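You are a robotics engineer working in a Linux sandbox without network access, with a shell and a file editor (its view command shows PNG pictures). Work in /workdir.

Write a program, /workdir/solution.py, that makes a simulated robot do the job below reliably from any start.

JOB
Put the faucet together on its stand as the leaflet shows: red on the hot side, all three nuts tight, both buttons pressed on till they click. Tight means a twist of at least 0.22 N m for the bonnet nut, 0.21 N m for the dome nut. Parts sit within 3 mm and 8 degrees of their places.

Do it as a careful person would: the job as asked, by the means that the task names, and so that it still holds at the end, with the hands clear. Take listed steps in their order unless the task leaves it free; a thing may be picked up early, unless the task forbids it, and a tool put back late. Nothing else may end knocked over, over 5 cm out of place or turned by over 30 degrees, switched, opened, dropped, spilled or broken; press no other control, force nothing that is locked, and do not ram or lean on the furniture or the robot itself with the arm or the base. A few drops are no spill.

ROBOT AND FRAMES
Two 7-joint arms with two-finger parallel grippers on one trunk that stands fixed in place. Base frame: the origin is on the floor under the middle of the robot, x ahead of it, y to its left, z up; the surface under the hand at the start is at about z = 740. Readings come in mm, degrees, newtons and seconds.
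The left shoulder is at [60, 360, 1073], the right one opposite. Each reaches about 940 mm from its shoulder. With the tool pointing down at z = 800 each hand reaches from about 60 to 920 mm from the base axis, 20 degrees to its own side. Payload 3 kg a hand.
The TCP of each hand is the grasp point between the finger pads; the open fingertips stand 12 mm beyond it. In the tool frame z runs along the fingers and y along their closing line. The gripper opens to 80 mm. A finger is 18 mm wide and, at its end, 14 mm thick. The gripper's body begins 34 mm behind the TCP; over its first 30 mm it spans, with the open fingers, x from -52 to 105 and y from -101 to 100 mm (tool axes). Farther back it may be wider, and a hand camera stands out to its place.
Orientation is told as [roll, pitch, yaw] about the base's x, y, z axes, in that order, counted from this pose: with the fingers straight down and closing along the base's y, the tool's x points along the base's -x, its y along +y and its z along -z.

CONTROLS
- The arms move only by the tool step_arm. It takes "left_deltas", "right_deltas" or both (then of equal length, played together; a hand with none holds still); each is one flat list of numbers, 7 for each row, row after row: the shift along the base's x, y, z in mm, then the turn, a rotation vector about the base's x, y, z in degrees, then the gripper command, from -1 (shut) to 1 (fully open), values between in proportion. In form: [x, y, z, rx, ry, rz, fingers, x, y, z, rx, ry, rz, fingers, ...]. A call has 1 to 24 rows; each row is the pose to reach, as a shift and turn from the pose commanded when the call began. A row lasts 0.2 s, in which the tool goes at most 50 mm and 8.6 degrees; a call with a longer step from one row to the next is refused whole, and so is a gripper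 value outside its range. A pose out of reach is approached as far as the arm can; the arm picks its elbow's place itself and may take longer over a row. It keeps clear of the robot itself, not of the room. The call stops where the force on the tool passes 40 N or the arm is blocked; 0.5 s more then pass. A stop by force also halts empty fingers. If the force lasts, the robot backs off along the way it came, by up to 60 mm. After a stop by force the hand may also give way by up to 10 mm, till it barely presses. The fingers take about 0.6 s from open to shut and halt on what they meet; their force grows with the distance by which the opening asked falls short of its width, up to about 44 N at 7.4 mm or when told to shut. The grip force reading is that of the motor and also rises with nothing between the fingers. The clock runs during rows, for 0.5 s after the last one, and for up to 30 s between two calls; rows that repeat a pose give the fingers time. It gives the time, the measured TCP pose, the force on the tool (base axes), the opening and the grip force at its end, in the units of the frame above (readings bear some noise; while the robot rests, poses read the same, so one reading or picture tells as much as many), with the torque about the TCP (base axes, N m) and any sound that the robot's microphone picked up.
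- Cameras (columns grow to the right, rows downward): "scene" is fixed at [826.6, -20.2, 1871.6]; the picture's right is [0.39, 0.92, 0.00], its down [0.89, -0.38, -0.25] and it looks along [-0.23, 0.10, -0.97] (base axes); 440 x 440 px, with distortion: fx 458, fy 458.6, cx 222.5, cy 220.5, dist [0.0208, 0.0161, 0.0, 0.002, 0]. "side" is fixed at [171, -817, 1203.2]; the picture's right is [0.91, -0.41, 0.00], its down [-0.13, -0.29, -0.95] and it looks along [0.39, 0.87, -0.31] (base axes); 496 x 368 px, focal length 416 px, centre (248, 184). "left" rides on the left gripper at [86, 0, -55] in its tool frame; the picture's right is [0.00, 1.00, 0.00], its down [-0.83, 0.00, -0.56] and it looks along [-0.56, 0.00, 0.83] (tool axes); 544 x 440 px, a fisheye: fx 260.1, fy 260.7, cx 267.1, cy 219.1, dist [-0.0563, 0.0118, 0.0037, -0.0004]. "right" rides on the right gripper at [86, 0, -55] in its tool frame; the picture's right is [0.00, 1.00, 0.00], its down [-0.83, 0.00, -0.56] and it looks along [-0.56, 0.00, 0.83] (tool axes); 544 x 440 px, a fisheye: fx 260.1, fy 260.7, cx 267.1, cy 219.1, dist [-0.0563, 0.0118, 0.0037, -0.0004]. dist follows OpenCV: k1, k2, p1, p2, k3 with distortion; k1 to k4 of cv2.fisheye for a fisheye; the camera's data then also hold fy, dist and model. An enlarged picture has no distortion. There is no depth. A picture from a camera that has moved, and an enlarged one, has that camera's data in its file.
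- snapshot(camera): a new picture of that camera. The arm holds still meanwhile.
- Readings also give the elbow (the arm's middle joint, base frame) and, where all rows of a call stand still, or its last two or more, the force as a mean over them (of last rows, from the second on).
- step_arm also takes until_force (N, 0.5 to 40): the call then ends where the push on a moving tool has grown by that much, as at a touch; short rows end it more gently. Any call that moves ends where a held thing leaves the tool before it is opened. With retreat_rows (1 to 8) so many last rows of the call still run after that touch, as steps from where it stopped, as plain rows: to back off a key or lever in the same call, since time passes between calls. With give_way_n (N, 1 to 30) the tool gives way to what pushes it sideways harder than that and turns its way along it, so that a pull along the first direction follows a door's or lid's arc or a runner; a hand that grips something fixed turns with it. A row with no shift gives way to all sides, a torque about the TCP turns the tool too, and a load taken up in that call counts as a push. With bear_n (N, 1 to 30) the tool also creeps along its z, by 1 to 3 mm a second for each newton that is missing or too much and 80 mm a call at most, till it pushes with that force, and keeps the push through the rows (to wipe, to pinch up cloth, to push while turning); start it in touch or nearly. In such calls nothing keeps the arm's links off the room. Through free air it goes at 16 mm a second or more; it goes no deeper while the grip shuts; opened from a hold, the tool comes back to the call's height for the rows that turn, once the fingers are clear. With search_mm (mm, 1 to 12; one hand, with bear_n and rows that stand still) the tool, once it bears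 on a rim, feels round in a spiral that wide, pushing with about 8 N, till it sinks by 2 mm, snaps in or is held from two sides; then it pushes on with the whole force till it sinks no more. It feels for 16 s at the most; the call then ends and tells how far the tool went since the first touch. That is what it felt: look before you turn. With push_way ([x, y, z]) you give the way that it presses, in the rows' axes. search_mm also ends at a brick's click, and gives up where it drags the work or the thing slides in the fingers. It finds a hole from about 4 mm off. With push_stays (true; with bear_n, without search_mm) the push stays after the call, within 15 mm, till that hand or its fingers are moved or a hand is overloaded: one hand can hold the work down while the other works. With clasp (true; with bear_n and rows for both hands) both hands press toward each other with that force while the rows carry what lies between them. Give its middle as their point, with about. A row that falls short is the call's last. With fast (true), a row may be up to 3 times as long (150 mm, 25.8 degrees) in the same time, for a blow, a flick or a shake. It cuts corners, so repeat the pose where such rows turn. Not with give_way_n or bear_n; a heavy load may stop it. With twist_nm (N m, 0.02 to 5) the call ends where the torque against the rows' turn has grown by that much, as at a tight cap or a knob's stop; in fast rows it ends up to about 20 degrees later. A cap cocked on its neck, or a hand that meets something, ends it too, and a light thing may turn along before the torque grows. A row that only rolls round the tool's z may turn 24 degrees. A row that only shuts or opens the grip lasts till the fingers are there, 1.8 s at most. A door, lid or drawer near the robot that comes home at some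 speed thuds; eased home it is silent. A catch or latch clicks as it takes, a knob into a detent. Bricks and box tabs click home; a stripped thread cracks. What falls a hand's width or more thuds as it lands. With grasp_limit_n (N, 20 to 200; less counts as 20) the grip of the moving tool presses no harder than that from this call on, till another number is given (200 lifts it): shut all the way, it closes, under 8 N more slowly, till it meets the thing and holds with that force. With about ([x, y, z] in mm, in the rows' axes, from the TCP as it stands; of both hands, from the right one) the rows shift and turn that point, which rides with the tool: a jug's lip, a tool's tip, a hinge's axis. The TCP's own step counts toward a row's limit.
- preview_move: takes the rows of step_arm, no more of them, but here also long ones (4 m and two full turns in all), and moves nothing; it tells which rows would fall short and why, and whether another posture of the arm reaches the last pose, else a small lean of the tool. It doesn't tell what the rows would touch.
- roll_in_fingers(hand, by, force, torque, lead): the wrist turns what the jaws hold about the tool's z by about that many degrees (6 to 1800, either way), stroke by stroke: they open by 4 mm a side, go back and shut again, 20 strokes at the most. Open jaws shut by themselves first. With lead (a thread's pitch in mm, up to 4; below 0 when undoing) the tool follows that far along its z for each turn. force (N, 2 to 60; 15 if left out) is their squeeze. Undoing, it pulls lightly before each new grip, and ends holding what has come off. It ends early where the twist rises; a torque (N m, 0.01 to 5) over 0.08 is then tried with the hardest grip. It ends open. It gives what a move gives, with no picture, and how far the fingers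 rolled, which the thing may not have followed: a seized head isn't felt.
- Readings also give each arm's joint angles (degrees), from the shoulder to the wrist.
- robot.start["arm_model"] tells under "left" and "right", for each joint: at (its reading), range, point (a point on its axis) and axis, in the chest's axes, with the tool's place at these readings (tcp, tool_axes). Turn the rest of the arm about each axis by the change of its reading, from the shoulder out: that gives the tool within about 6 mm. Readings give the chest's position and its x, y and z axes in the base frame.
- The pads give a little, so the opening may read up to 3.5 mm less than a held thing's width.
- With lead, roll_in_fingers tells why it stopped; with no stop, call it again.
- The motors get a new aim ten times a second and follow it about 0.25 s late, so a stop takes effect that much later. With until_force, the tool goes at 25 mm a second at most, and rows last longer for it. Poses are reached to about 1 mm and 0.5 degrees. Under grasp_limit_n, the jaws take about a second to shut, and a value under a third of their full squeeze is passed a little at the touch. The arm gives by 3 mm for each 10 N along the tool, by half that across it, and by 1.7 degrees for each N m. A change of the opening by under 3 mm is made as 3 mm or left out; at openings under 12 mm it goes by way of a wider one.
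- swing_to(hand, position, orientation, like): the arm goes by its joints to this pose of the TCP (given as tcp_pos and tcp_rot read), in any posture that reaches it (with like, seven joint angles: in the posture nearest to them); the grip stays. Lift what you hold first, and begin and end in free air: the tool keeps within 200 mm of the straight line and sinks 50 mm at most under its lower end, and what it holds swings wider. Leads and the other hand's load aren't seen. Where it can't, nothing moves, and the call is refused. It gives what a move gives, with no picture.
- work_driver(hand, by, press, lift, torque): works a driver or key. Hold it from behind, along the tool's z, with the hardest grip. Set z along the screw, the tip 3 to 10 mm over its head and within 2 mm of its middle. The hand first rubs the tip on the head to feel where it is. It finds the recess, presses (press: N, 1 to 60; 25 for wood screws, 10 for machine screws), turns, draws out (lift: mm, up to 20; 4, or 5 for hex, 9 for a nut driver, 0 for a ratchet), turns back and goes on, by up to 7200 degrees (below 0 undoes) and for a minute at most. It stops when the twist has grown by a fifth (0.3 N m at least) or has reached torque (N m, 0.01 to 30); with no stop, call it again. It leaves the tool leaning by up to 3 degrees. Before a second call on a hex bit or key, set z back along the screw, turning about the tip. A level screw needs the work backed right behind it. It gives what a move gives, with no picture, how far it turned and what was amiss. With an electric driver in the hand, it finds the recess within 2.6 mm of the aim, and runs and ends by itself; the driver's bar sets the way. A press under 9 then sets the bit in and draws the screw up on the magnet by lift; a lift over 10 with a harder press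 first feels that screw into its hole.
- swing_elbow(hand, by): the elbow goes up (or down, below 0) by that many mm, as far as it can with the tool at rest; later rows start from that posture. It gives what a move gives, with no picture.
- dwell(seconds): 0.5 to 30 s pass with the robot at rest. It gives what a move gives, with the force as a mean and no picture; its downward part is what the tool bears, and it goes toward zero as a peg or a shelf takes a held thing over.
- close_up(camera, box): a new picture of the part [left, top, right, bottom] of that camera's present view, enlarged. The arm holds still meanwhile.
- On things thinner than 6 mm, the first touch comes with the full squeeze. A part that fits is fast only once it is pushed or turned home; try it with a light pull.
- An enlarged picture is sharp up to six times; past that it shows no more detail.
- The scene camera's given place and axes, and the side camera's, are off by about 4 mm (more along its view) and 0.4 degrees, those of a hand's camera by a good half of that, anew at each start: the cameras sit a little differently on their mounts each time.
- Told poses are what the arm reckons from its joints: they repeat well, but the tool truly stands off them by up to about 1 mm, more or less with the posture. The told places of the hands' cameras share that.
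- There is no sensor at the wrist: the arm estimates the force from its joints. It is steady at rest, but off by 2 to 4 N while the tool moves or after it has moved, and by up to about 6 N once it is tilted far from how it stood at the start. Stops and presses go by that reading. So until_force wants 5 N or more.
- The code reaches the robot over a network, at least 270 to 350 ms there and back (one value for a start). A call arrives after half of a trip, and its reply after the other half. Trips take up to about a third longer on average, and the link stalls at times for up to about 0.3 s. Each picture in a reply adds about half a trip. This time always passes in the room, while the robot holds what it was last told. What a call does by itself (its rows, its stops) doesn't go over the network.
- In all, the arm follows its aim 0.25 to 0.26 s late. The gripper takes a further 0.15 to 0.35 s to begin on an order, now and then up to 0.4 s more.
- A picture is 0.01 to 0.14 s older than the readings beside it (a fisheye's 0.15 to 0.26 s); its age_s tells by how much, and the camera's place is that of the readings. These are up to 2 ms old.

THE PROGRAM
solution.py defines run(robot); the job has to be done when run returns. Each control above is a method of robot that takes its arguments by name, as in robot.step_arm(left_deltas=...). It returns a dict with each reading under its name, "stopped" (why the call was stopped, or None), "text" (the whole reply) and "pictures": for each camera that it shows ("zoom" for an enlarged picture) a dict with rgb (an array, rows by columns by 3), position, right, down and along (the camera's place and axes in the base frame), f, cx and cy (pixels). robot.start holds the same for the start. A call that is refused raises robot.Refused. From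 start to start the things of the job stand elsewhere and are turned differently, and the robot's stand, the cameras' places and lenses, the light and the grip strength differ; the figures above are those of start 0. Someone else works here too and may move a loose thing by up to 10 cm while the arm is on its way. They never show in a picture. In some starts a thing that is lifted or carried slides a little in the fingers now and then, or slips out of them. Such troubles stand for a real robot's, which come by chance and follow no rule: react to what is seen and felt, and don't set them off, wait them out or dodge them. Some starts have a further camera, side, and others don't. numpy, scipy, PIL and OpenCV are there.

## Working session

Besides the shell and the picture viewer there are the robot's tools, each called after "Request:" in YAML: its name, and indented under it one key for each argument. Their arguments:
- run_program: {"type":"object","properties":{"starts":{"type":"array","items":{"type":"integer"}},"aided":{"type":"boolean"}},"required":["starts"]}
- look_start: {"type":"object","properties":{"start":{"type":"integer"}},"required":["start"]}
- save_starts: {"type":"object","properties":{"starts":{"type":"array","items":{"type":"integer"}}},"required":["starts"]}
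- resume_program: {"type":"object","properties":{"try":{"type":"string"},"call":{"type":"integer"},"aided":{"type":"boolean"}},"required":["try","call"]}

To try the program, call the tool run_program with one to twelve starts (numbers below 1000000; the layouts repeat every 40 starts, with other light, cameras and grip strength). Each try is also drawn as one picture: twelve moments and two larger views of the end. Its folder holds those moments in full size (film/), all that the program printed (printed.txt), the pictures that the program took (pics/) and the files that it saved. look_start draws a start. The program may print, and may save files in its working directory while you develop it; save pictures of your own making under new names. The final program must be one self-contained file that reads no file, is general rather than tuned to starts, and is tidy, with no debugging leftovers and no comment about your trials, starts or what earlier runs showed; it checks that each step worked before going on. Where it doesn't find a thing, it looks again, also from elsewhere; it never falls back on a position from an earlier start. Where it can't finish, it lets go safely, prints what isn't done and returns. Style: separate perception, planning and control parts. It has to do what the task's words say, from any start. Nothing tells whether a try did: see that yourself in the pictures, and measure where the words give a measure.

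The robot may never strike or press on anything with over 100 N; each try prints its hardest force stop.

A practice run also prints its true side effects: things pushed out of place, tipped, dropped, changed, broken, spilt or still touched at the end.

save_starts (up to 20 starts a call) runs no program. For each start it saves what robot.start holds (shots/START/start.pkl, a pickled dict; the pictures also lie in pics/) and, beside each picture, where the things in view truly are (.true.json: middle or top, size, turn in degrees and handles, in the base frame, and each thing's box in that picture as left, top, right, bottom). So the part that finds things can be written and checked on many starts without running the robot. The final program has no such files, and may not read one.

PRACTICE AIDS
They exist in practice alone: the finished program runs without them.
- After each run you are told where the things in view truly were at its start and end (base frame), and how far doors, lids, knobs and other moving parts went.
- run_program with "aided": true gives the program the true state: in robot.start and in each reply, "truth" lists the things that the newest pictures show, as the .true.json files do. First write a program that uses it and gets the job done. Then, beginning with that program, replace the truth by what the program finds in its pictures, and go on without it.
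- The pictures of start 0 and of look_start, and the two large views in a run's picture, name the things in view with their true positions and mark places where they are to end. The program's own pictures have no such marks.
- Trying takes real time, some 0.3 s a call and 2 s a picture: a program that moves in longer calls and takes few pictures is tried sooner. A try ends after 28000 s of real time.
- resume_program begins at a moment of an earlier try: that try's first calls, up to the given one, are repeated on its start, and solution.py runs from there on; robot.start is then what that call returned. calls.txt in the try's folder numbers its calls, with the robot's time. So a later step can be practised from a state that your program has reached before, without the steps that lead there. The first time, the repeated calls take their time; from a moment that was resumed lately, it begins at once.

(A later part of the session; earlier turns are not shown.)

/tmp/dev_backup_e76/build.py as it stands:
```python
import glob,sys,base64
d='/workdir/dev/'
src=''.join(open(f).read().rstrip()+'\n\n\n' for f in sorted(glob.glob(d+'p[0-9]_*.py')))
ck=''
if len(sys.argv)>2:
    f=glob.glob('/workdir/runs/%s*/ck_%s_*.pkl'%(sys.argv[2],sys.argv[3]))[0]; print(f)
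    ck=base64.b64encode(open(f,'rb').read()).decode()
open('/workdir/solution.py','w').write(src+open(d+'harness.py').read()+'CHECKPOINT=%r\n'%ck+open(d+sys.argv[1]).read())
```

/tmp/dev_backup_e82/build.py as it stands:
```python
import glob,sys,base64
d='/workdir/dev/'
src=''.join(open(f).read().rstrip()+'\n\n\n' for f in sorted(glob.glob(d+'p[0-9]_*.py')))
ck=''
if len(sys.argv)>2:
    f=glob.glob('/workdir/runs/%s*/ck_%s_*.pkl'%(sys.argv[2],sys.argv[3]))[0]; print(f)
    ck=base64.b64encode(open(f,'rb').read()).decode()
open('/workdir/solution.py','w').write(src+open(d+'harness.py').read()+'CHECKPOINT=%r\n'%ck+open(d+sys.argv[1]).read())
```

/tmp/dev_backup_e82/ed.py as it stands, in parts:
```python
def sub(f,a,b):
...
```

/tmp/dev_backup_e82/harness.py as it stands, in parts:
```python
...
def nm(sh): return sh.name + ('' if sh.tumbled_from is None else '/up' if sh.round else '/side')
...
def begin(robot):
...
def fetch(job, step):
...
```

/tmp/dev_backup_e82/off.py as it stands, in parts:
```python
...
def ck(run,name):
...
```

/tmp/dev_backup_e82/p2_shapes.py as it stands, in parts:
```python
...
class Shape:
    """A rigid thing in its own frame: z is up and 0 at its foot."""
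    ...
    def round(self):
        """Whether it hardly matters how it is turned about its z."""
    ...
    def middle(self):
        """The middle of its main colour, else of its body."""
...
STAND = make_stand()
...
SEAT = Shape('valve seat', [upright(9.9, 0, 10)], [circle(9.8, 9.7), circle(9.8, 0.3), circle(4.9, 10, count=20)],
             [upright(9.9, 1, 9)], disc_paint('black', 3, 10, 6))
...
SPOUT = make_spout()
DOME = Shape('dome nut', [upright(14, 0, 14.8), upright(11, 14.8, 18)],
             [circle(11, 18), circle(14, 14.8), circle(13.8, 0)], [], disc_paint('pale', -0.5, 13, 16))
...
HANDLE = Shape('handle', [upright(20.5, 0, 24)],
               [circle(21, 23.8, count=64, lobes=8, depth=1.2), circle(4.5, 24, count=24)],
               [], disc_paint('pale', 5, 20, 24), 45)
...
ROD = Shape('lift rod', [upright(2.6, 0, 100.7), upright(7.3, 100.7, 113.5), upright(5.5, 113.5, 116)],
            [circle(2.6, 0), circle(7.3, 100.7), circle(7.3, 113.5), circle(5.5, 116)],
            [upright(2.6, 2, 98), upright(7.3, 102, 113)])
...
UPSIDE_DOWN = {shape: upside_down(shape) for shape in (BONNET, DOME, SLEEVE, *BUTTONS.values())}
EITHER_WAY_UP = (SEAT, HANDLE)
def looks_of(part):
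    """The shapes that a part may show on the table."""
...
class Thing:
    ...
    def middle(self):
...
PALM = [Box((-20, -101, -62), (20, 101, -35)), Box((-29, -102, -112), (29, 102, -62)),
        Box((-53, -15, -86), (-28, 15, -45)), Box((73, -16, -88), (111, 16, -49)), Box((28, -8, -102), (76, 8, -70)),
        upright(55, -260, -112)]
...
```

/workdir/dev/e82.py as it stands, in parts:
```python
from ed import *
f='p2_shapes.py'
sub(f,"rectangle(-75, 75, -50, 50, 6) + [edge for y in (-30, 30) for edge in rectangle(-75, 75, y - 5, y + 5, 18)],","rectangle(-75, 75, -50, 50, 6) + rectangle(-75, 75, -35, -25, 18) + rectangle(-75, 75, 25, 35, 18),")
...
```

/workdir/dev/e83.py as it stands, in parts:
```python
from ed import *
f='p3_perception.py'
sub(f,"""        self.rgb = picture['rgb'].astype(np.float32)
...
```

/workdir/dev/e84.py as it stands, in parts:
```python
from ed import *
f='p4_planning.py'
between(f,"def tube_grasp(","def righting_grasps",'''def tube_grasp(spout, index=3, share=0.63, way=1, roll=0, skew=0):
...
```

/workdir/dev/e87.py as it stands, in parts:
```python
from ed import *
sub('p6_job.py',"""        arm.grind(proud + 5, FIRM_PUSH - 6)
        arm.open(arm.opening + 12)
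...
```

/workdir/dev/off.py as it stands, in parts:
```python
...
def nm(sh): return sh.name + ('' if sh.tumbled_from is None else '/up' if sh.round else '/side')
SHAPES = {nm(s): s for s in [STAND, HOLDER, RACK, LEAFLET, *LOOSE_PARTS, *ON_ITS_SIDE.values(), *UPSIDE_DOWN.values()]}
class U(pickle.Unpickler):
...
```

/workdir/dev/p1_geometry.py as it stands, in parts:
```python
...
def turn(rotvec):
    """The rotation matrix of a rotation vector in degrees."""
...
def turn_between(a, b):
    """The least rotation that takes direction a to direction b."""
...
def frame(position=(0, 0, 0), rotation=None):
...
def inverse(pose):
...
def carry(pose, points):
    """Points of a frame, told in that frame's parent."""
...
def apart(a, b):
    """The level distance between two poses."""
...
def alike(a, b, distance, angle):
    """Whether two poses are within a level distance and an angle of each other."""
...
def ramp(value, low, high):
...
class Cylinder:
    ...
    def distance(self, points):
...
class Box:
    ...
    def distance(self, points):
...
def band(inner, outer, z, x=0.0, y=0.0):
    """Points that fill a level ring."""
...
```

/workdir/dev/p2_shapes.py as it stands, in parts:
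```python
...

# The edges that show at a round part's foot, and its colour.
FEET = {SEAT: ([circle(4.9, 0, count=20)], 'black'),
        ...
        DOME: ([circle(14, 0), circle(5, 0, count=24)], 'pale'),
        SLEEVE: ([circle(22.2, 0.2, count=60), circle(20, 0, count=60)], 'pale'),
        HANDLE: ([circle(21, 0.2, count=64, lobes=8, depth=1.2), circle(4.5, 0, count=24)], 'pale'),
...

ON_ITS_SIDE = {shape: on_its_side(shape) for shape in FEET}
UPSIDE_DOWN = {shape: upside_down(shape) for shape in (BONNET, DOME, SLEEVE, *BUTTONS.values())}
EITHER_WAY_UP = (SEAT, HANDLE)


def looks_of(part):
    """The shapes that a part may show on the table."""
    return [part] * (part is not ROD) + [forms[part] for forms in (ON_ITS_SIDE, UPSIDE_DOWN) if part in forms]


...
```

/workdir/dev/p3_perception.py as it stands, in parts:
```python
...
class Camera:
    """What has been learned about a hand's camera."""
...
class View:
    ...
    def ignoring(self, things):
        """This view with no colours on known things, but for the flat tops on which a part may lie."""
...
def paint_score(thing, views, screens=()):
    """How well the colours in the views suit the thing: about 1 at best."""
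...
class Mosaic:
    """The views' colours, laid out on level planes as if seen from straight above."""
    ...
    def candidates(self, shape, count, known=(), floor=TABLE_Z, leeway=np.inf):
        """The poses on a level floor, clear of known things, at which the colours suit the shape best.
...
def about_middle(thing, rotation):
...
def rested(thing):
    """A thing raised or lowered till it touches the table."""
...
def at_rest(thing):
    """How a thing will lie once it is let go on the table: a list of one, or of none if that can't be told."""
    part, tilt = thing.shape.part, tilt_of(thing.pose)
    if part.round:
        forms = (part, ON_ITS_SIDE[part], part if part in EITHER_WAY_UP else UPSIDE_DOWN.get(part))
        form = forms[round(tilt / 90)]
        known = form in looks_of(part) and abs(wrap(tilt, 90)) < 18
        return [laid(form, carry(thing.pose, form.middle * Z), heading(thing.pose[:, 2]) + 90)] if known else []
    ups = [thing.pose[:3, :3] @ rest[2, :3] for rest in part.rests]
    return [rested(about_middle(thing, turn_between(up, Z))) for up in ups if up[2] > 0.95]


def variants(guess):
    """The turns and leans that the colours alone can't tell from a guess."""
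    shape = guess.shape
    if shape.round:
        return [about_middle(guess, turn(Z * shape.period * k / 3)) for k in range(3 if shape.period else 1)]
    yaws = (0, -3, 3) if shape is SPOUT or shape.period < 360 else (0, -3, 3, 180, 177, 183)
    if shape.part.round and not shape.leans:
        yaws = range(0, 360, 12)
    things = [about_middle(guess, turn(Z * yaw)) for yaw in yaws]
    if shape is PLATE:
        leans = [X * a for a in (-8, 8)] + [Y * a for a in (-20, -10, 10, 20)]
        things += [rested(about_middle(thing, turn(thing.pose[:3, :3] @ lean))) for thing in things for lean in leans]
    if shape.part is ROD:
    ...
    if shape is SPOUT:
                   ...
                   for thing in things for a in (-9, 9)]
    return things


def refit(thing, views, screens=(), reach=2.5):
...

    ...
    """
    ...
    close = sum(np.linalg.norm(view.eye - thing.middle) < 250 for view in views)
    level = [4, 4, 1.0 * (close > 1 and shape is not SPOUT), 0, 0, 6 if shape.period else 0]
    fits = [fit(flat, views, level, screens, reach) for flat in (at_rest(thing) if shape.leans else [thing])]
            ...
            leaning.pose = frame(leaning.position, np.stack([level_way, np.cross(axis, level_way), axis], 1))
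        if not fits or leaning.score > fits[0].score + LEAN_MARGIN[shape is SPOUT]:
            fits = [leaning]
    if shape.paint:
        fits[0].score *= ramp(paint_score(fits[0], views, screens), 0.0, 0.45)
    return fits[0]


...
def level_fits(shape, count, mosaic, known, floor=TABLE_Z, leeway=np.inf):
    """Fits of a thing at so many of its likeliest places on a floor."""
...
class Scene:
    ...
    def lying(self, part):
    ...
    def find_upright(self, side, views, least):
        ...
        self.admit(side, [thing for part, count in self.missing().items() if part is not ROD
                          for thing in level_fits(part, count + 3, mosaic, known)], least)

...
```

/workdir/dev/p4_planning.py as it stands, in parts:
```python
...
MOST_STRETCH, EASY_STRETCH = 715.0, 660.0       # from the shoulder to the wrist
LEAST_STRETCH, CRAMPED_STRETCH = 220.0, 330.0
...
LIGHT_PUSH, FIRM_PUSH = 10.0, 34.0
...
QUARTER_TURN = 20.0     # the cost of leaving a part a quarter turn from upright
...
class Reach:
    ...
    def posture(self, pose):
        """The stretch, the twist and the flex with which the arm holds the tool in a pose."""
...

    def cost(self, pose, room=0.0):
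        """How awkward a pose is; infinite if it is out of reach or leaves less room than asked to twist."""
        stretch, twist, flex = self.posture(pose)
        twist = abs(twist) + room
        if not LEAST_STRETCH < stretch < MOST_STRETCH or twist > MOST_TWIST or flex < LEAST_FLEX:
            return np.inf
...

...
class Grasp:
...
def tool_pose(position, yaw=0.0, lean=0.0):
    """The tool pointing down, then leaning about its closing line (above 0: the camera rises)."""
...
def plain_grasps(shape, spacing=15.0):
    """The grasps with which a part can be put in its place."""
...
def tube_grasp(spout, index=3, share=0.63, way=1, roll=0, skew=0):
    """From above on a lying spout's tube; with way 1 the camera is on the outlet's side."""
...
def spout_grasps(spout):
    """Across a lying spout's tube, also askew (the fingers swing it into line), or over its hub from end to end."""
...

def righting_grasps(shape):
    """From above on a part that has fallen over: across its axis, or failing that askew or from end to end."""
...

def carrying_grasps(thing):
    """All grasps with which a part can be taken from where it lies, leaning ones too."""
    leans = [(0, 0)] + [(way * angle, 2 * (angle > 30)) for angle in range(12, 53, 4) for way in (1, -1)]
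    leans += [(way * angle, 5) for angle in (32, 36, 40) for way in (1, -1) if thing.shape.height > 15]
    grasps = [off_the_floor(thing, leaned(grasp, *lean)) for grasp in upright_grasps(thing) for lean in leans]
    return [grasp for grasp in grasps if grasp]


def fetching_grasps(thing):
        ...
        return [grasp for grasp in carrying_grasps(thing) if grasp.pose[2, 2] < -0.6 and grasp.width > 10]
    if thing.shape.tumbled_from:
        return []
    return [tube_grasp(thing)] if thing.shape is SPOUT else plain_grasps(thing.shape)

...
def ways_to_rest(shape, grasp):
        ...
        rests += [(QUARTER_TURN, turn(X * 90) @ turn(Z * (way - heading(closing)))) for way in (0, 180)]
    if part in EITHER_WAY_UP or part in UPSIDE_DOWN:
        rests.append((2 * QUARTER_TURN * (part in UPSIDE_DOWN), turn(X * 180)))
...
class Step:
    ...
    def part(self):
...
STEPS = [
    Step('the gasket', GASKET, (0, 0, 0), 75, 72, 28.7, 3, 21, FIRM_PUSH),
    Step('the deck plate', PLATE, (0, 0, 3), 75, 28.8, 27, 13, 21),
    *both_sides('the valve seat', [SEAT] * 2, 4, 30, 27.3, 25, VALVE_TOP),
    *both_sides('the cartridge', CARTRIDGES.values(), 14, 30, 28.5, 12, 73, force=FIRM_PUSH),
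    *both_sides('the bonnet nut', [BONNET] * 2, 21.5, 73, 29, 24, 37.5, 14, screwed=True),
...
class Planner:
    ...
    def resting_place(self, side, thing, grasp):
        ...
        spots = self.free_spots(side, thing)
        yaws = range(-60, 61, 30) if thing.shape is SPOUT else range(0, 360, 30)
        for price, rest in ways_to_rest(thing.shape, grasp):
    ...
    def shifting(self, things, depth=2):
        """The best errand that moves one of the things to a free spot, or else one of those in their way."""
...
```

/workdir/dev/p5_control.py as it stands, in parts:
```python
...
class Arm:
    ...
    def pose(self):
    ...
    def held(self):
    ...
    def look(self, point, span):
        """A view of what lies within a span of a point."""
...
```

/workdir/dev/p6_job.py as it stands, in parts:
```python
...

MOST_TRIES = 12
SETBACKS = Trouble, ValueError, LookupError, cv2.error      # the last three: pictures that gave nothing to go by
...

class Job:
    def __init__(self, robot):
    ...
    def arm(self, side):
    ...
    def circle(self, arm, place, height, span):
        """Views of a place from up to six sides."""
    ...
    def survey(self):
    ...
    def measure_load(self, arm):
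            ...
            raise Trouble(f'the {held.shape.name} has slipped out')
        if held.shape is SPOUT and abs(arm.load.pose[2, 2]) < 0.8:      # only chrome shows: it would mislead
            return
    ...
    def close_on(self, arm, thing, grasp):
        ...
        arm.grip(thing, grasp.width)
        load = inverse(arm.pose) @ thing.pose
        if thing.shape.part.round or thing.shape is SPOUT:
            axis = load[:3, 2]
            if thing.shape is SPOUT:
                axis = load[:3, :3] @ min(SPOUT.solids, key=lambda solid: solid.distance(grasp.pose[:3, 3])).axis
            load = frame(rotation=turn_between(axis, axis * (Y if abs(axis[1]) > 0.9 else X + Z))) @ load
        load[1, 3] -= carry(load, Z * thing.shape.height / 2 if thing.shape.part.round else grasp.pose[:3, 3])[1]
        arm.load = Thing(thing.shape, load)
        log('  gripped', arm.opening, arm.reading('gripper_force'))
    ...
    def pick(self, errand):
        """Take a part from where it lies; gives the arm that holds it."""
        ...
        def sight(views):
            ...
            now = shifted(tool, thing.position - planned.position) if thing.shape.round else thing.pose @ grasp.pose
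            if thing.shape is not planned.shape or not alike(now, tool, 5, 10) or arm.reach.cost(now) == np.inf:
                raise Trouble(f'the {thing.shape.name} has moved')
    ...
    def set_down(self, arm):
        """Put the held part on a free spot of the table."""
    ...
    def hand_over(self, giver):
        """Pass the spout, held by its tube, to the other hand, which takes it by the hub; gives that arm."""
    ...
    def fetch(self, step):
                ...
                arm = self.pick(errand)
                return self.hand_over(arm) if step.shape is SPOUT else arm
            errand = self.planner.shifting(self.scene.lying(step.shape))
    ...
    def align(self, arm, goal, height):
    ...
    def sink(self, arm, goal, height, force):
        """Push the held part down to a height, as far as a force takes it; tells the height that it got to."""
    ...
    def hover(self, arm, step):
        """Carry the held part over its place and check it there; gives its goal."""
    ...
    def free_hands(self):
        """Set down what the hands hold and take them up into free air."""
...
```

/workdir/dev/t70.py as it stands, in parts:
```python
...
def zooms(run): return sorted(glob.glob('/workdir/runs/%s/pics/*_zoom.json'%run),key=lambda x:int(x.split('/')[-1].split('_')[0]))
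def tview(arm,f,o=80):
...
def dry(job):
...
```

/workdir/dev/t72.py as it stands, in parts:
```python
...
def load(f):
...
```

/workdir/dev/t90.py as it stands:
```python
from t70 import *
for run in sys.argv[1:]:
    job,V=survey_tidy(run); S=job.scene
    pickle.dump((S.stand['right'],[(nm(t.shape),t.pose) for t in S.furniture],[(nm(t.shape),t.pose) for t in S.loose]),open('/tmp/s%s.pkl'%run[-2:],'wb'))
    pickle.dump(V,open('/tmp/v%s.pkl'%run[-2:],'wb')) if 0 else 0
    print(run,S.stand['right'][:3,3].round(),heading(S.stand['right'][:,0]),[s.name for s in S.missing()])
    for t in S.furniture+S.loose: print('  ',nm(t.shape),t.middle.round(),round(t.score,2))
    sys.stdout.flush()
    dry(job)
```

```bash
cd /workdir/dev; export OMP_NUM_THREADS=1; mkdir -p /tmp/v2src; cp p[1-6]_*.py /tmp/v2src/; cat > e88.py <<'E'
from ed import *
P2,P3,P4,P6='p2_shapes.py','p3_perception.py','p4_planning.py','p6_job.py'
sub(P2,"""# The edges that show at a round part's foot, and its colour.""","""# The edges that show of a round part only once it has fallen over, and its colour.""")
sub(P2,"SLEEVE: ([circle(22.2, 0.2, count=60), circle(20, 0, count=60)], 'pale'),","SLEEVE: ([circle(22.2, 0.2, count=60), circle(20, 0, count=60), circle(22.4, 27, count=60)], 'pale'),")
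sub(P2,"""ON_ITS_SIDE = {shape""",'''def standing_spout():
    """The spout on its hub's foot, tipped onto its outlet."""
    line = np.vstack([np.linspace(tube.start, tube.end, 12) for tube in SPOUT.solids[2:]] + [Z * 49, Z * 25])
    inside = np.vstack([line + Y * y for y in (-6, -3, 0, 3, 6)] + [band(9, 13, 49)])
    beside = np.vstack([line + Y * y * way for y in (14, 17, 20) for way in (1, -1)])
    return replace(SPOUT, paint=[('pale', 1.0, inside), ('pale', -1.0, beside[SPOUT.distance(beside) > 3])],
                   rests=(frame(Z * 5.7, turn(Y * -22.2)),), tumbled_from=SPOUT)


ON_ITS_SIDE = {shape''')
sub(P2,"""EITHER_WAY_UP = (SEAT, HANDLE)
""","""EITHER_WAY_UP = (SEAT, HANDLE)
STANDING_SPOUT = standing_spout()
""")
sub(P2,"""    return [part] * (part is not ROD) + [forms""","""    if part is SPOUT:
        return [SPOUT, STANDING_SPOUT]
    return [part] * (part is not ROD) + [forms""")
sub(P3,"""    ups = [thing.pose[:3, :3] @ rest[2, :3] for rest in part.rests]
    return [rested(about_middle(thing, turn_between(up, Z))) for up in ups if up[2] > 0.95]""",
"""    ups = [(look, thing.pose[:3, :3] @ rest[2, :3]) for look in looks_of(part) for rest in look.rests]
    return [rested(about_middle(Thing(look, thing.pose), turn_between(up, Z))) for look, up in ups if up[2] > 0.95]""")
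sub(P3,"yaws = (0, -3, 3) if shape is SPOUT or","yaws = (0, -3, 3) if shape.part is SPOUT or")
sub(P3,"close > 1 and shape is not SPOUT","close > 1 and shape.part is not SPOUT")
sub(P3,"LEAN_MARGIN[shape is SPOUT]","LEAN_MARGIN[shape.part is SPOUT]")
sub(P3,"""        fits[0].score *= ramp(paint_score(fits[0], views, screens), 0.0, 0.45)
""","""        mirroring = close and shape.tumbled_from and shape.paint[0][0] == 'pale'    # its chrome may show the table
        fits[0].score *= max(ramp(paint_score(fits[0], views, screens), 0.0, 0.45),
                             ramp(fits[0].score, 0.5, 0.75) if mirroring else 0.0)
""")
sub(P3,"""                          for thing in level_fits(part, count + 3, mosaic, known)], least)""",
"""                          for look in ([part] if part.round else looks_of(part))
                          for thing in level_fits(look, count + 3, mosaic, known)], least)""")
sub(P4,'''def righting_grasps(shape):''','''def standing_grasps():
    """From above on a standing spout: across its tube, also askew, or across its hub."""
    rest, tube = STANDING_SPOUT.rests[0], SPOUT.solids[2]
    spots = [(tube.start + share * (tube.end - tube.start), 2 * tube.radius, skew)
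             for share in (0.5, 0.8, 1.1) for skew in (0, 20, -20)]
    return [Grasp(inverse(rest) @ tool_pose(carry(rest, point) + Z * 3, yaw + skew), width, abs(skew) / 3,
                  12 + abs(skew) / 10) for point, width, skew in [*spots, (Z * 38, 30, 0)] for yaw in (0, 180)]


def righting_grasps(shape):''')
sub(P4,"""    if thing.shape is SPOUT:
        return spout_grasps(thing)
""","""    if thing.shape.part is SPOUT:
        return spout_grasps(thing) if thing.shape is SPOUT else standing_grasps()
""")
sub(P4,"for angle in (32, 36, 40) for way","for angle in range(24, 41, 4) for way")
sub(P4,"""    return [grasp for grasp in grasps if grasp]
""","""    return [grasp for grasp in grasps if grasp and (thing.shape is not STANDING_SPOUT or spares(SPOUT, grasp))]
""")
sub(P4,'''def carrying_grasps(thing):''','''def spares(shape, grasp):
    """Whether the hand's body stays clear of the part that it grips."""
    return Shape('palm', PALM).distance(carry(inverse(grasp.pose), shape.skin)).min() > 3


def carrying_grasps(thing):''')
sub(P4,"""    if thing.shape.tumbled_from:
        return []
    return [tube_grasp(thing)] if thing.shape is SPOUT else plain_grasps(thing.shape)""",
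"""    if thing.shape.part is SPOUT:
        return [tube_grasp(thing)] if thing.shape is SPOUT else plain_grasps(SPOUT)
    return [] if thing.shape.tumbled_from else plain_grasps(thing.shape)""")
sub(P4,"""    if part in EITHER_WAY_UP or part in UPSIDE_DOWN:""","""    if part is SPOUT:
        rests.append((QUARTER_TURN, STANDING_SPOUT.rests[0][:3, :3]))
    if part in EITHER_WAY_UP or part in UPSIDE_DOWN:""")
sub(P4,"range(-60, 61, 30) if thing.shape is SPOUT else","range(-60, 61, 30) if thing.shape.part is SPOUT else")
sub(P4,'''    def cost(self, pose, room=0.0):
        """How awkward a pose is; infinite if it is out of reach or leaves less room than asked to twist."""
        stretch, twist, flex = self.posture(pose)
        twist = abs(twist) + room
        if not LEAST_STRETCH < stretch < MOST_STRETCH or''','''    def cost(self, pose, room=0.0, slack=0.0):
        """How awkward a pose is; infinite if it is out of reach by over a slack, or leaves too little room to twist."""
        stretch, twist, flex = self.posture(pose)
        twist = abs(twist) + room
        if not LEAST_STRETCH < stretch < MOST_STRETCH + slack or''')
sub(P6,"""            if thing.shape is not planned.shape or not alike(now, tool, 5, 10) or arm.reach.cost(now) == np.inf:""",
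"""            if thing.shape is not planned.shape or not alike(now, tool, 5, 10) or arm.reach.cost(now, 0, 3) == np.inf:""")
sub(P6,"""        if held.shape is SPOUT and abs(arm.load.pose[2, 2]) < 0.8:      # only chrome shows: it would mislead""",
"""        if held.shape is SPOUT and not held_by_hub(arm.load):       # only chrome shows: it would mislead""")
sub(P6,'''class Job:''','''def held_by_hub(spout):
    """Whether a spout, given in the tool's frame, is held by its hub from above."""
    return abs(spout.pose[2, 2]) > 0.8 and apart(inverse(spout.pose), frame()) < 15


class Job:''')
sub(P6,"""        load = inverse(arm.pose) @ thing.pose
        if thing.shape.part.round or thing.shape is SPOUT:
            axis = load[:3, 2]
            if thing.shape is SPOUT:""","""        shape, load = SPOUT if thing.shape is STANDING_SPOUT else thing.shape, inverse(arm.pose) @ thing.pose
        if shape.part.round or shape is SPOUT:
            axis = load[:3, 2]
            if shape is SPOUT:""")
sub(P6,"""carry(load, Z * thing.shape.height / 2 if thing.shape.part.round else grasp.pose[:3, 3])[1]
        arm.load = Thing(thing.shape, load)""","""carry(load, Z * shape.height / 2 if shape.part.round else grasp.pose[:3, 3])[1]
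        arm.load = Thing(shape, load)""")
sub(P6,"return self.hand_over(arm) if step.shape is SPOUT else arm","return self.hand_over(arm) if errand.thing.shape is SPOUT else arm")
sub(P6,"MOST_TRIES = 12","MOST_TRIES = 20")
sub('off.py',"*UPSIDE_DOWN.values()]}","*UPSIDE_DOWN.values(), *([STANDING_SPOUT] if 'STANDING_SPOUT' in globals() else [])]}")
E
python e88.py && python build.py xfull.py && python smoke.py 2>&1 | tail -3; cp /tmp/final_v2.py /workdir/solution.py; grep -n "def apart" -A3 p1_geometry.py; grep -n "shape is SPOUT\|is not SPOUT\|\.round" p5_control.py
cat > t95.py <<'E'
from t72 import *
S,P=load('/tmp/s33.pkl'); job=ck('046_start10','step1')[0]; job.scene=S; job.planner=P; dry(job)
E
(timeout 200 python t95.py > /tmp/o33.txt 2>&1 &); timeout 200 python t90.py 072_start36 2>&1 | cut -c1-200; cat /tmp/o33.txt
```

```text
2 step_arm l rows1 [0.0, 0.0, 0.0, 0.0, 0.0, 0.0, 0.0] {'until_force': 5.0, 'fast': True} -> [498.3, 264.7, 1145.9] [0.0, 0.0, 0.0] F[0.0, 0.0, 0.0] o80.0 j[5, -20, 7, 129, 2, 71, 10] x
3 swing_to l rows0 [] {'hand': 'left', 'like': [1.0, 2.0]} -> [498.3, 264.7, 1145.9] [0.0, 0.0, 0.0] F[0.0, 0.0, 0.0] o80.0 j[5, -20, 7, 129, 2, 71, 10] x

76:def apart(a, b):
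77-    """The level distance between two poses."""
78-    return np.linalg.norm(a[:2, 3] - b[:2, 3])
79-
072_start36 [625.  -1. 790.] -0.017551481050853395 []
   leaflet [898.  20. 748.] 0.74
   rack [752. 286. 748.] 0.29
   rod holder [ 736. -157.  750.] 0.5
   gasket [715. 322. 760.] 0.76
   handle [ 532. -360.  764.] 0.87
   red cartridge [798. -69. 756.] 0.82
   handle [ 632. -296.  764.] 0.76
   bonnet nut [503. 384. 756.] 0.75
   bonnet nut [468.  10. 756.] 0.75
   valve seat [712. 164. 746.] 0.72
   dome nut [ 881. -330.  756.] 0.72
   blue cartridge [565. 284. 756.] 0.72
   deck plate [814. 257. 767.] 0.71
   trim sleeve [813.  28. 770.] 0.68
   valve seat [568. 386. 746.] 0.64
   trim sleeve [ 775. -290.  770.] 0.62
   blue button [502. -63. 749.] 0.59
   red button [ 843. -188.  749.] 0.54
   spout/side [739.  59. 766.] 0.44
   lift rod [ 790. -164.  810.] 0.0
  fetch deck plate@[814. 257. 767.] left cost 9.6 w 55 lean 0 yaw -102 slant 0.0
  shift trim sleeve@[813.  28. 770.] left cost 5.5 w 45 lean 20 yaw -30 slant 0.0
  shift dome nut@[ 881. -330.  756.] right cost 5.6 w 28 lean 28 yaw 15 slant 0.0
  shift red button@[ 843. -188.  749.] right cost 8.9 w 22 lean 24 yaw 83 slant 0.0
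  shift spout/side@[739.  59. 766.] left cost 45.4 w 20 lean 0 yaw -101 slant 0.0
plan ok
  shift deck plate@[561. 154. 749.] right cost 2.8 w 55 lean 0 yaw 103 slant 0.0
  shift valve seat@[840.  43. 746.] left cost 6.9 w 20 lean 20 yaw -45 slant 0.0
  shift red button@[ 854. -343.  749.] right cost 4.3 w 22 lean 20 yaw 22 slant 0.0
  shift trim sleeve@[ 875. -194.  770.] right cost 6.2 w 45 lean 16 yaw 15 slant 0.0
  shift dome nut@[856.  -5. 756.] right cost 10.8 w 28 lean 28 yaw 37 slant 0.0
  fetch spout@[ 480. -175.  763.] left cost 8.3 w 20 lean 10 yaw -144 slant 0.0
plan ok
```

```bash
cd /workdir/dev; export OMP_NUM_THREADS=1; cat xfull.py; sed -n 1,200p harness.py | grep -n "^def \|^class " ; ls /workdir/runs | tr '\n' ' ' | cut -c1-2500 | tr ' ' '\n' | tail -45 | tr '\n' ' '
cat > t96.py <<'E'
from t70 import *
job,_=ck('046_start10','step1')
for run in sys.argv[1:]:
    for a in job.arms: a.camera=Camera()
    F=zooms(run); V=[tview(job.arms[k>3],F[k]) for k in range(8)]
    for a,vs in zip(job.arms,(V[:4],V[4:])): a.camera.table_colour=np.median([v.rgb[::4,::4] for v in vs],axis=(0,1,2))
    st=Mosaic(V).candidates(STAND,1); M=Mosaic([v.ignoring(st) for v in V]); r=[]
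    for look in looks_of(SPOUT):
        f=[t for t in level_fits(look,4,M,st) if t.middle[0]<900]; t=max(f,key=lambda t:t.score) if f else None
        r.append(t and '%s %s %.2f'%(nm(t.shape),t.middle.round(),t.score))
    print(run,*r,flush=True)
E
```

```text
def run(robot):
    job, m = begin(robot)
    try:
        if CHECKPOINT: return resume(job)
        undone = job.assemble()
        try: job.attempt(job.withdraw)
        except Trouble: pass
        print(' ' * 4000); print('UNDONE', [s.title for s in undone][:2], 'clock', job.link.readings['clock'])
    except Exception as e:
        import traceback; print(traceback.format_exc()); print(' ' * 4000); print('CRASH', repr(e)[:200])
6:def nm(sh): return sh.name + ('' if sh.tumbled_from is None else '/up' if sh.round else '/side')
8:class Counted:
17:def note(n, k, a, r):
24:def extra(r):
27:def fmt(a):
31:def log(*a, show=None):
38:class P(pickle.Pickler):
43:class U(pickle.Unpickler):
45:def save(job, name, **more):
48:def begin(robot):
58:def state(arm, tag=''):
61:def side(job, name=None, half=70, up=35):
66:def rel(job, arm, t=''):
69:def go(job, arm, d, r=(0, 0, 0), **kw):
74:def fetch(job, step):
76:def leave(job, arm, step):
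78:def near(arm, name, r=12):
81:def error(th):
86:def check(job, step):
90:def resume(job):
058_start52 058_start54 058_start55 058_start56 058_start57 058_start58 058_start59 058_start86 058_start88 058_start93 059_start54 060_start56 061_start57 062_start20 062_start21 062_start22 062_start23 062_start24 062_start25 062_start26 062_start27 062_start28 062_start29 062_start30 062_start31 063_start30 064_start30 065_start30 066_start30 067_start30 068_start30 069_start30 070_start30 071_start30 072_start21 072_start22 072_start32 072_start33 072_start34 072_start35 072_start36 072_start37 072_start38 072_start39  
```

```bash
cd /workdir/dev; export OMP_NUM_THREADS=1; sed -n 6,9p harness.py; sed -n 36,58p harness.py; sed -i "s|^def nm(sh): return sh.name + .*|&|" harness.py; grep -n "SHAPES" harness.py | head -3
cat > xfar.py <<'E'
def run(robot):
    job, m = begin(robot)
    try:
        job.survey(); S, P = job.scene, job.planner
        sp = S.lying(SPOUT)[0]
        target = sp if sp.shape is STANDING_SPOUT else S.lying(DOME)[0]
        for k in range(5):
            try:
                if k: job.free_hands()
                e = P.shifting([target])
                if e is None: print('NO ERRAND'); break
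                job.set_down(job.pick(e))
                if target not in S.loose: break
            except Trouble as t: print('TROUBLE', t)
        if target is sp:
            step = [s for s in STEPS if s.shape is SPOUT][0]
            for k in range(3):
                try:
                    if k: job.free_hands()
                    arm = job.fetch(step); goal = job.hover(arm, step)
                    job.align(arm, goal, step.entry + 1.5); print('SANK', job.sink(arm, goal, 30, LIGHT_PUSH)); break
                except Trouble as t: print('TROUBLE', t)
    except Exception as e:
        import traceback; print(traceback.format_exc()); print(' ' * 4000); print('CRASH', repr(e)[:200])
E
python build.py xfar.py; (timeout 500 python t96.py 072_start21 072_start22 072_start32 072_start33 072_start34 072_start35 072_start36 072_start37 072_start38 072_start39 062_start20 062_start23 062_start24 062_start25 062_start26 062_start27 062_start28 062_start29 062_start30 062_start31 > /tmp/o96.txt 2>&1 &)
```

```text
def nm(sh): return sh.name + ('' if sh.tumbled_from is None else '/up' if sh.round else '/side')
SHAPES = {nm(s): s for s in [STAND, HOLDER, RACK, LEAFLET, *LOOSE_PARTS, *ON_ITS_SIDE.values(), *UPSIDE_DOWN.values()]}
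class Counted:
    def __init__(s, robot, n=0): s.r, s.n, s.start, s.Refused, s.last = robot, n, robot.start, robot.Refused, robot.start
            for u in Trace(view, t, show[2] if len(show) > 2 else ()).pixels: cv2.circle(im, tuple((u * 16).astype(int).tolist()), 12, (255, 0, 255), -1, cv2.LINE_AA, 4)
        Image.fromarray(im).save('v%03d.jpg' % ROBOT.n, quality=88)
class P(pickle.Pickler):
    def persistent_id(s, o):
        if isinstance(o, Shape): return nm(o)
        if isinstance(o, Link): return 'link'
        if isinstance(o, type) and o.__module__ == Link.__module__: return 'class ' + o.__name__
class U(pickle.Unpickler):
    def persistent_load(s, k): return s.link if k == 'link' else globals()[k[6:]] if k.startswith('class ') else SHAPES[k]
def save(job, name, **more):
    with open('ck_%s_%d.pkl' % (name, ROBOT.n), 'wb') as f: P(f).dump((ROBOT.n, {k: v for k, v in job.__dict__.items() if k != 'views'}, more))
    print('[%d] checkpoint %s' % (ROBOT.n, name))
def begin(robot):
    global ROBOT
    ROBOT = Counted(robot)
    if not CHECKPOINT: return Job(ROBOT), {}
    u = U(io.BytesIO(base64.b64decode(CHECKPOINT))); u.link = Link(ROBOT); n, d, more = u.load()
    ROBOT.n = n; job = Job.__new__(Job); job.__dict__.update(d)
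    job.planner = Planner(job.scene, {a.side: a.reach for a in job.arms})
    for a in job.arms: a.__dict__.setdefault('commanded', a.aim); a.__dict__.setdefault('width', 0)
    job.__dict__.setdefault('surveys', 1); job.scene.__dict__.setdefault('upset', False); job.scene.__dict__.setdefault('refuted', []); job.__dict__.setdefault('lost_at', None)
    return job, more
def state(arm, tag=''):
7:SHAPES = {nm(s): s for s in [STAND, HOLDER, RACK, LEAFLET, *LOOSE_PARTS, *ON_ITS_SIDE.values(), *UPSIDE_DOWN.values()]}
44:    def persistent_load(s, k): return s.link if k == 'link' else globals()[k[6:]] if k.startswith('class ') else SHAPES[k]
```

Request:
run_program:
  starts: [36,33]
  aided: true

```text
start 36: the program ran to its end; ended at 181 s after 87 calls; force stops 0; side effects: fc spout is still touched; picture: runs/073_start36/film.png
truly, at the start (base frame, mm): deck gasket middle [715.0, 322.0, 759.0], turned -108.0 degrees; deck plate middle [814.0, 258.0, 765.0], turned -102.0 degrees; valve seat middle [567.0, 386.0, 745.0], turned -20.0 degrees; red cartridge middle [799.0, -68.0, 770.0], turned 142.0 degrees; trim sleeve middle [813.0, 28.0, 755.0], turned -5.0 degrees; faucet handle middle [632.0, -295.0, 752.0], turned 13.0 degrees; valve seat middle [712.0, 165.0, 745.0], turned -92.0 degrees; blue cartridge middle [565.0, 285.0, 770.0], turned 2.0 degrees; trim sleeve middle [775.0, -290.0, 755.0], turned -46.0 degrees; faucet handle middle [532.0, -359.0, 752.0], turned 40.0 degrees; faucet spout middle [739.0, 54.0, 761.0], turned 163.0 degrees; lift rod middle [788.0, -165.0, 810.0], turned -99.0 degrees; bonnet nut middle [468.0, 10.0, 748.0], turned 19.0 degrees; red index button middle [843.0, -188.0, 745.0], turned 72.0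 degrees; bonnet nut middle [503.0, 385.0, 748.0], turned 115.0 degrees; blue index button middle [502.0, -62.0, 745.0], turned -43.0 degrees
truly, at the end (base frame, mm): deck gasket middle [715.0, 322.0, 759.0], turned -108.0 degrees; deck plate middle [814.0, 258.0, 765.0], turned -102.0 degrees; valve seat middle [567.0, 386.0, 745.0], turned -20.0 degrees; red cartridge middle [799.0, -68.0, 770.0], turned 142.0 degrees; trim sleeve middle [813.0, 28.0, 755.0], turned -5.0 degrees; faucet handle middle [632.0, -295.0, 752.0], turned 13.0 degrees; valve seat middle [712.0, 165.0, 745.0], turned -92.0 degrees; blue cartridge middle [565.0, 285.0, 770.0], turned 2.0 degrees; trim sleeve middle [775.0, -290.0, 755.0], turned -46.0 degrees; faucet handle middle [532.0, -359.0, 752.0], turned 40.0 degrees; faucet spout middle [582.0, 0.0, 854.0], turned -90.0 degrees; lift rod middle [788.0, -165.0, 810.0], turned -99.0 degrees; bonnet nut middle [468.0, 10.0, 748.0], turned 19.0 degrees; red index button middle [843.0, -188.0, 745.0], turned 72.0 degrees; bonnet nut middle [503.0, 385.0, 748.0], turned 115.0 degrees; blue index button middle [502.0, -62.0, 745.0], turned -43.0 degrees
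[30] calibrated right stand@[624.7  -0.8 790. ] y0.1 t0.0 s0.84 6
[44] calibrated left stand@[625.4  -0.4 790. ] y-0.0 t0.0 s0.84 6
[44] survey; missing [] 3
[44] pick spout/side@[728.    2.  745.7] y-101.5 t22.2 s0.46 left yaw -101 lean 0 cost 42.97
[47]   located spout/side@[727.2   2.6 745.7] y-103.9 t22.2 s0.47 0.47 err [ 0.5 -1.6 -1. ] tilt 24
[49]   located spout/side@[726.7   2.5 745.7] y-106.5 t22.2 s0.51 0.47 ERR [ 2.3 -2.4 -1. ] tilt 24
TROUBLE the spout has moved
[51] pick spout/side@[726.7   2.5 745.7] y-106.5 t22.2 s0.46 left yaw -107 lean 0 cost 43.16
[54]   located spout/side@[726.5   2.4 745.7] y-106.7 t22.2 s0.56 0.57 ERR [ 2.2 -2.5 -1. ] tilt 24
[56]   located spout/side@[726.7   2.3 745.7] y-106.4 t22.2 s0.51 0.44 ERR [ 2.2 -2.5 -1. ] tilt 24
[59]   gripped 19.00 31.8
[60] set down at [475.49 135.85 745.73]
[64]     drive [ 0.43 -0.17  3.  ] [-0.3 -1.9  0. ]
[66] pick spout/side@[475.5 135.9 745.7] y-60.0 t22.2 s0.00 right yaw 120 lean 12 cost 2.62
[70]   located spout/side@[472.1 134.2 745.7] y-62.9 t22.2 s0.49 0.49 ERR [ 2.7 -1.2 -2. ] tilt 23
[72]   located spout/side@[471.8 134.6 745.7] y-62.8 t22.2 s0.47 0.50 ERR [ 2.4 -0.8 -2. ] tilt 23
[75]   gripped 30.00 31.6
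[76]   in hand spout@[470.8 132.8 747. ] y-60.5 t22.7 s0.80 shift [ 1.46  1.06 -1.02] turn 2.22 err [ 0.4 -2.  -1.1] tilt 23
[80]   in hand spout@[624.   -1.1 876.9] y0.2 t1.0 s0.79 shift [-0.95 -0.17  0.2 ] turn 0.82 err [ 0.4 -0.9 -2.2] tilt 0
[82]   aligned 0 [0.23 0.29 0.15] [-0.19  0.07  0.14]
[87]     drive [-0.17  0.09 -0.65] [0.1 1.5 0.1]
SANK 29.34679000242511

start 33: the program ran to its end; ended at 135 s after 65 calls; force stops 0; side effects: none; picture: runs/073_start33/film.png
truly, at the start (base frame, mm): deck gasket middle [763.0, 253.0, 759.0], turned -114.0 degrees; deck plate middle [561.0, 155.0, 747.0], turned -77.0 degrees; valve seat middle [840.0, 44.0, 745.0], turned 24.0 degrees; red cartridge middle [741.0, 97.0, 770.0], turned -14.0 degrees; trim sleeve middle [512.0, 25.0, 755.0], turned -167.0 degrees; faucet handle middle [686.0, -265.0, 752.0], turned -174.0 degrees; valve seat middle [646.0, 223.0, 745.0], turned 107.0 degrees; blue cartridge middle [654.0, 371.0, 770.0], turned 177.0 degrees; trim sleeve middle [876.0, -194.0, 755.0], turned -94.0 degrees; faucet handle middle [623.0, -374.0, 752.0], turned 11.0 degrees; faucet spout middle [476.0, -174.0, 753.0], turned -153.0 degrees; lift rod middle [782.0, -157.0, 810.0], turned -73.0 degrees; bonnet nut middle [665.0, 281.0, 748.0], turned 92.0 degrees; red index button middle [855.0, -343.0, 745.0], turned -18.0 degrees; bonnet nut middle [789.0, 393.0, 748.0], turned 175.0 degrees; blue index button middle [577.0, -66.0, 745.0], turned -113.0 degrees
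truly, at the end (base frame, mm): deck gasket middle [763.0, 253.0, 759.0], turned -114.0 degrees; deck plate middle [561.0, 155.0, 747.0], turned -77.0 degrees; valve seat middle [840.0, 44.0, 745.0], turned 24.0 degrees; red cartridge middle [741.0, 97.0, 770.0], turned -14.0 degrees; trim sleeve middle [512.0, 25.0, 755.0], turned -167.0 degrees; faucet handle middle [686.0, -265.0, 752.0], turned -174.0 degrees; valve seat middle [646.0, 223.0, 745.0], turned 107.0 degrees; blue cartridge middle [654.0, 371.0, 770.0], turned 177.0 degrees; trim sleeve middle [876.0, -194.0, 755.0], turned -94.0 degrees; faucet handle middle [623.0, -374.0, 752.0], turned 11.0 degrees; faucet spout middle [476.0, -174.0, 753.0], turned -153.0 degrees; lift rod middle [782.0, -157.0, 810.0], turned -73.0 degrees; bonnet nut middle [665.0, 281.0, 748.0], turned 92.0 degrees; red index button middle [855.0, -343.0, 745.0], turned -18.0 degrees; bonnet nut middle [789.0, 393.0, 748.0], turned 175.0 degrees; blue index button middle [577.0, -66.0, 745.0], turned -113.0 degrees
[30] calibrated right stand@[675.5  50.1 790. ] y0.0 t0.0 s0.80 6
[44] calibrated left stand@[675.4  49.3 790. ] y-0.2 t0.0 s0.80 6
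[44] survey; missing [] 3
[44] pick dome nut@[856.3  -3.7 740. ] y-0.0 t0.0 s0.53 right yaw 37 lean 28 cost 11.35
[55]   gripped 27.10 38.7
[56]   in hand dome nut@[857.4  -3.6 740.7] y-0.0 t0.0 s0.65 shift [0.15 0.   0.28] turn 0.00 
[58]   in hand dome nut@[856.6  -3.9 770.4] y-0.0 t0.1 s0.70 shift [-0.1   0.   -0.19] turn 0.00 
[58] set down at [410.   0. 740.]
[61]   in hand dome nut@[410.2  -0.2 799.7] y90.0 t0.3 s0.73 shift [ 0.19 -0.    0.35] turn 0.00 
[63]     drive [-0.28 -0.1   3.44] [ 0.4 -0.8  1.3]
```

```bash
cd /workdir/dev; cp /tmp/final_v2.py /workdir/solution.py; cat /tmp/o96.txt; sed -n 78,90p harness.py | cut -c1-260; grep -H "pressed the lift rod" /workdir/runs/0[3-6]*/printed.txt | cut -c15-220 | tail -40
```

```text
072_start21 spout [ 691. -439.  753.] 0.51 spout/side [ 677. -440.  766.] 0.38
072_start22 spout [458.  41. 753.] 0.43 spout/side [728. 138. 766.] 0.33
072_start32 spout [733. -73. 753.] 0.49 spout/side [738. -89. 766.] 0.39
072_start33 spout [ 479. -179.  753.] 0.36 spout/side [ 470. -179.  766.] 0.30
072_start34 spout [ 457. -148.  753.] 0.43 spout/side [ 465. -143.  766.] 0.36
072_start35 spout [ 560. -287.  753.] 0.52 spout/side [ 564. -274.  766.] 0.33
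072_start36 spout [739.  63. 753.] 0.33 spout/side [887. -63. 766.] 0.31
072_start37 spout [ 530. -419.  759.] 0.52 spout/side [877.  56. 766.] 0.30
072_start38 spout [ 868. -182.  753.] 0.43 spout/side [881.  30. 766.] 0.31
072_start39 spout [ 761. -104.  753.] 0.41 spout/side [ 755. -113.  766.] 0.31
062_start20 spout [629. -94. 753.] 0.41 spout/side [890. -70. 766.] 0.25
062_start23 spout [734.  54. 753.] 0.47 spout/side [727.  51. 766.] 0.32
062_start24 spout [ 530. -216.  753.] 0.52 spout/side [ 522. -212.  766.] 0.30
062_start25 spout [ 768. -213.  753.] 0.54 spout/side [ 761. -222.  766.] 0.37
062_start26 spout [521. -51. 753.] 0.45 spout/side [879.  25. 766.] 0.35
062_start27 spout [ 746. -283.  753.] 0.48 spout/side [ 739. -291.  766.] 0.39
062_start28 spout [811. -88. 753.] 0.48 spout/side [811. -89. 766.] 0.35
062_start29 spout [ 853. -142.  753.] 0.40 spout/side [871. 166. 766.] 0.30
062_start30 spout [ 680. -187.  753.] 0.46 spout/side [ 679. -194.  766.] 0.40
062_start31 spout [844.  32. 753.] 0.38 spout/side [793.  57. 766.] 0.31
def near(arm, name, r=12):
    return [(t['centre'][2], t['yaw']) for t in ROBOT.last.get('truth', []) if name in t['name'] and np.hypot(*(t['centre'] - arm.pose[:3, 3])[:2]) < r]
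TRUE = {'gasket': 'deck gasket', 'spout': 'faucet spout', 'handle': 'faucet handle', 'red button': 'red index button', 'blue button': 'blue index button'}
def error(th):
    c = [t for t in ROBOT.last.get('truth', []) if t['name'] == TRUE.get(th.shape.name, th.shape.name)]
    if not c: return ''
    lo, hi = th.shape.skin.min(0), th.shape.skin.max(0); m = carry(th.pose, (lo + hi) / 2); t = min(c, key=lambda t: np.linalg.norm(m - t['centre'])); d = m - t['centre']
    return '%s %s tilt %s' % ('ERR' if np.linalg.norm(d) > 3 and th.shape is not SPOUT else 'err', d.round(1), t['tilt'])
def check(job, step):
    if not job.scene.stand: return ''
    if step is None: return extra(ROBOT.last)[:300]
    return error(Thing(step.shape, job.scene.stand['right'] @ step.part.pose))
def resume(job):
038_start1/printed.txt:[1067]   pressed the lift rod right 0.20 clicks 2 err [ 1.2 -1.2 -0. ] tilt 2
039_start2/printed.txt:[1044]   pressed the lift rod right -0.00 clicks 2 err [ 0.6 -0.   0. ] tilt 1
039_start3/printed.txt:[1107]   pressed the lift rod right -0.00 clicks 2 ERR [-1.3 -2.8  0. ] tilt 4
041_start4/printed.txt:[1643]   pressed the lift rod right -3.60 clicks 2 err [0.6 1.8 0. ] tilt 1
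046_start10/printed.txt:[1290]   pressed the lift rod left 0.40 clicks 2 err [-2.4  1.6  0. ] tilt 3
046_start11/printed.txt:[1191]   pressed the lift rod right 0.20 clicks 2 err [-0.8 -1.3  0. ] tilt 3
046_start16/printed.txt:[1197]   pressed the lift rod left -0.20 clicks 2 err [-1.9 -0.4  0. ] tilt 4
046_start18/printed.txt:[1116]   pressed the lift rod right 0.50 clicks 2 err [-1.5  1.6  0. ] tilt 3
054_start14/printed.txt:[1349]   pressed the lift rod left 1.10 clicks 2 err [-1.1  1.9  0. ] tilt 3
054_start15/printed.txt:[1148]   pressed the lift rod right 0.50 clicks 2 err [-2.2  1.2 -0. ] tilt 3
054_start17/printed.txt:[1468]   pressed the lift rod left 0.30 clicks 2 err [-2.   1.3 -0. ] tilt 4
054_start19/printed.txt:[1217]   pressed the lift rod left -0.30 clicks 2 err [-0.8  0.8 -0. ] tilt 2
054_start42/printed.txt:[1264]   pressed the lift rod right 0.20 clicks 2 err [-0.  -0.4  0. ] tilt 1
054_start43/printed.txt:[1225]   pressed the lift rod right 0.30 clicks 2 err [-1.9 -0.2  0. ] tilt 3
054_start47/printed.txt:[1189]   pressed the lift rod right 0.70 clicks 2 err [ 0.4 -1.1  0. ] tilt 3
057_start41/printed.txt:[1312]   pressed the lift rod right 0.20 clicks 2 err [-1.1 -0.5  0. ] tilt 2
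057_start50/printed.txt:[1340]   pressed the lift rod left 0.60 clicks 2 err [-0.   1.1 -0. ] tilt 2
057_start51/printed.txt:[1378]   pressed the lift rod right 0.60 clicks 2 err [-0.4 -0.7  0. ] tilt 2
058_start93/printed.txt:[1497]   pressed the lift rod right 0.60 clicks 2 err [-1.  -0.7  0. ] tilt 3
```

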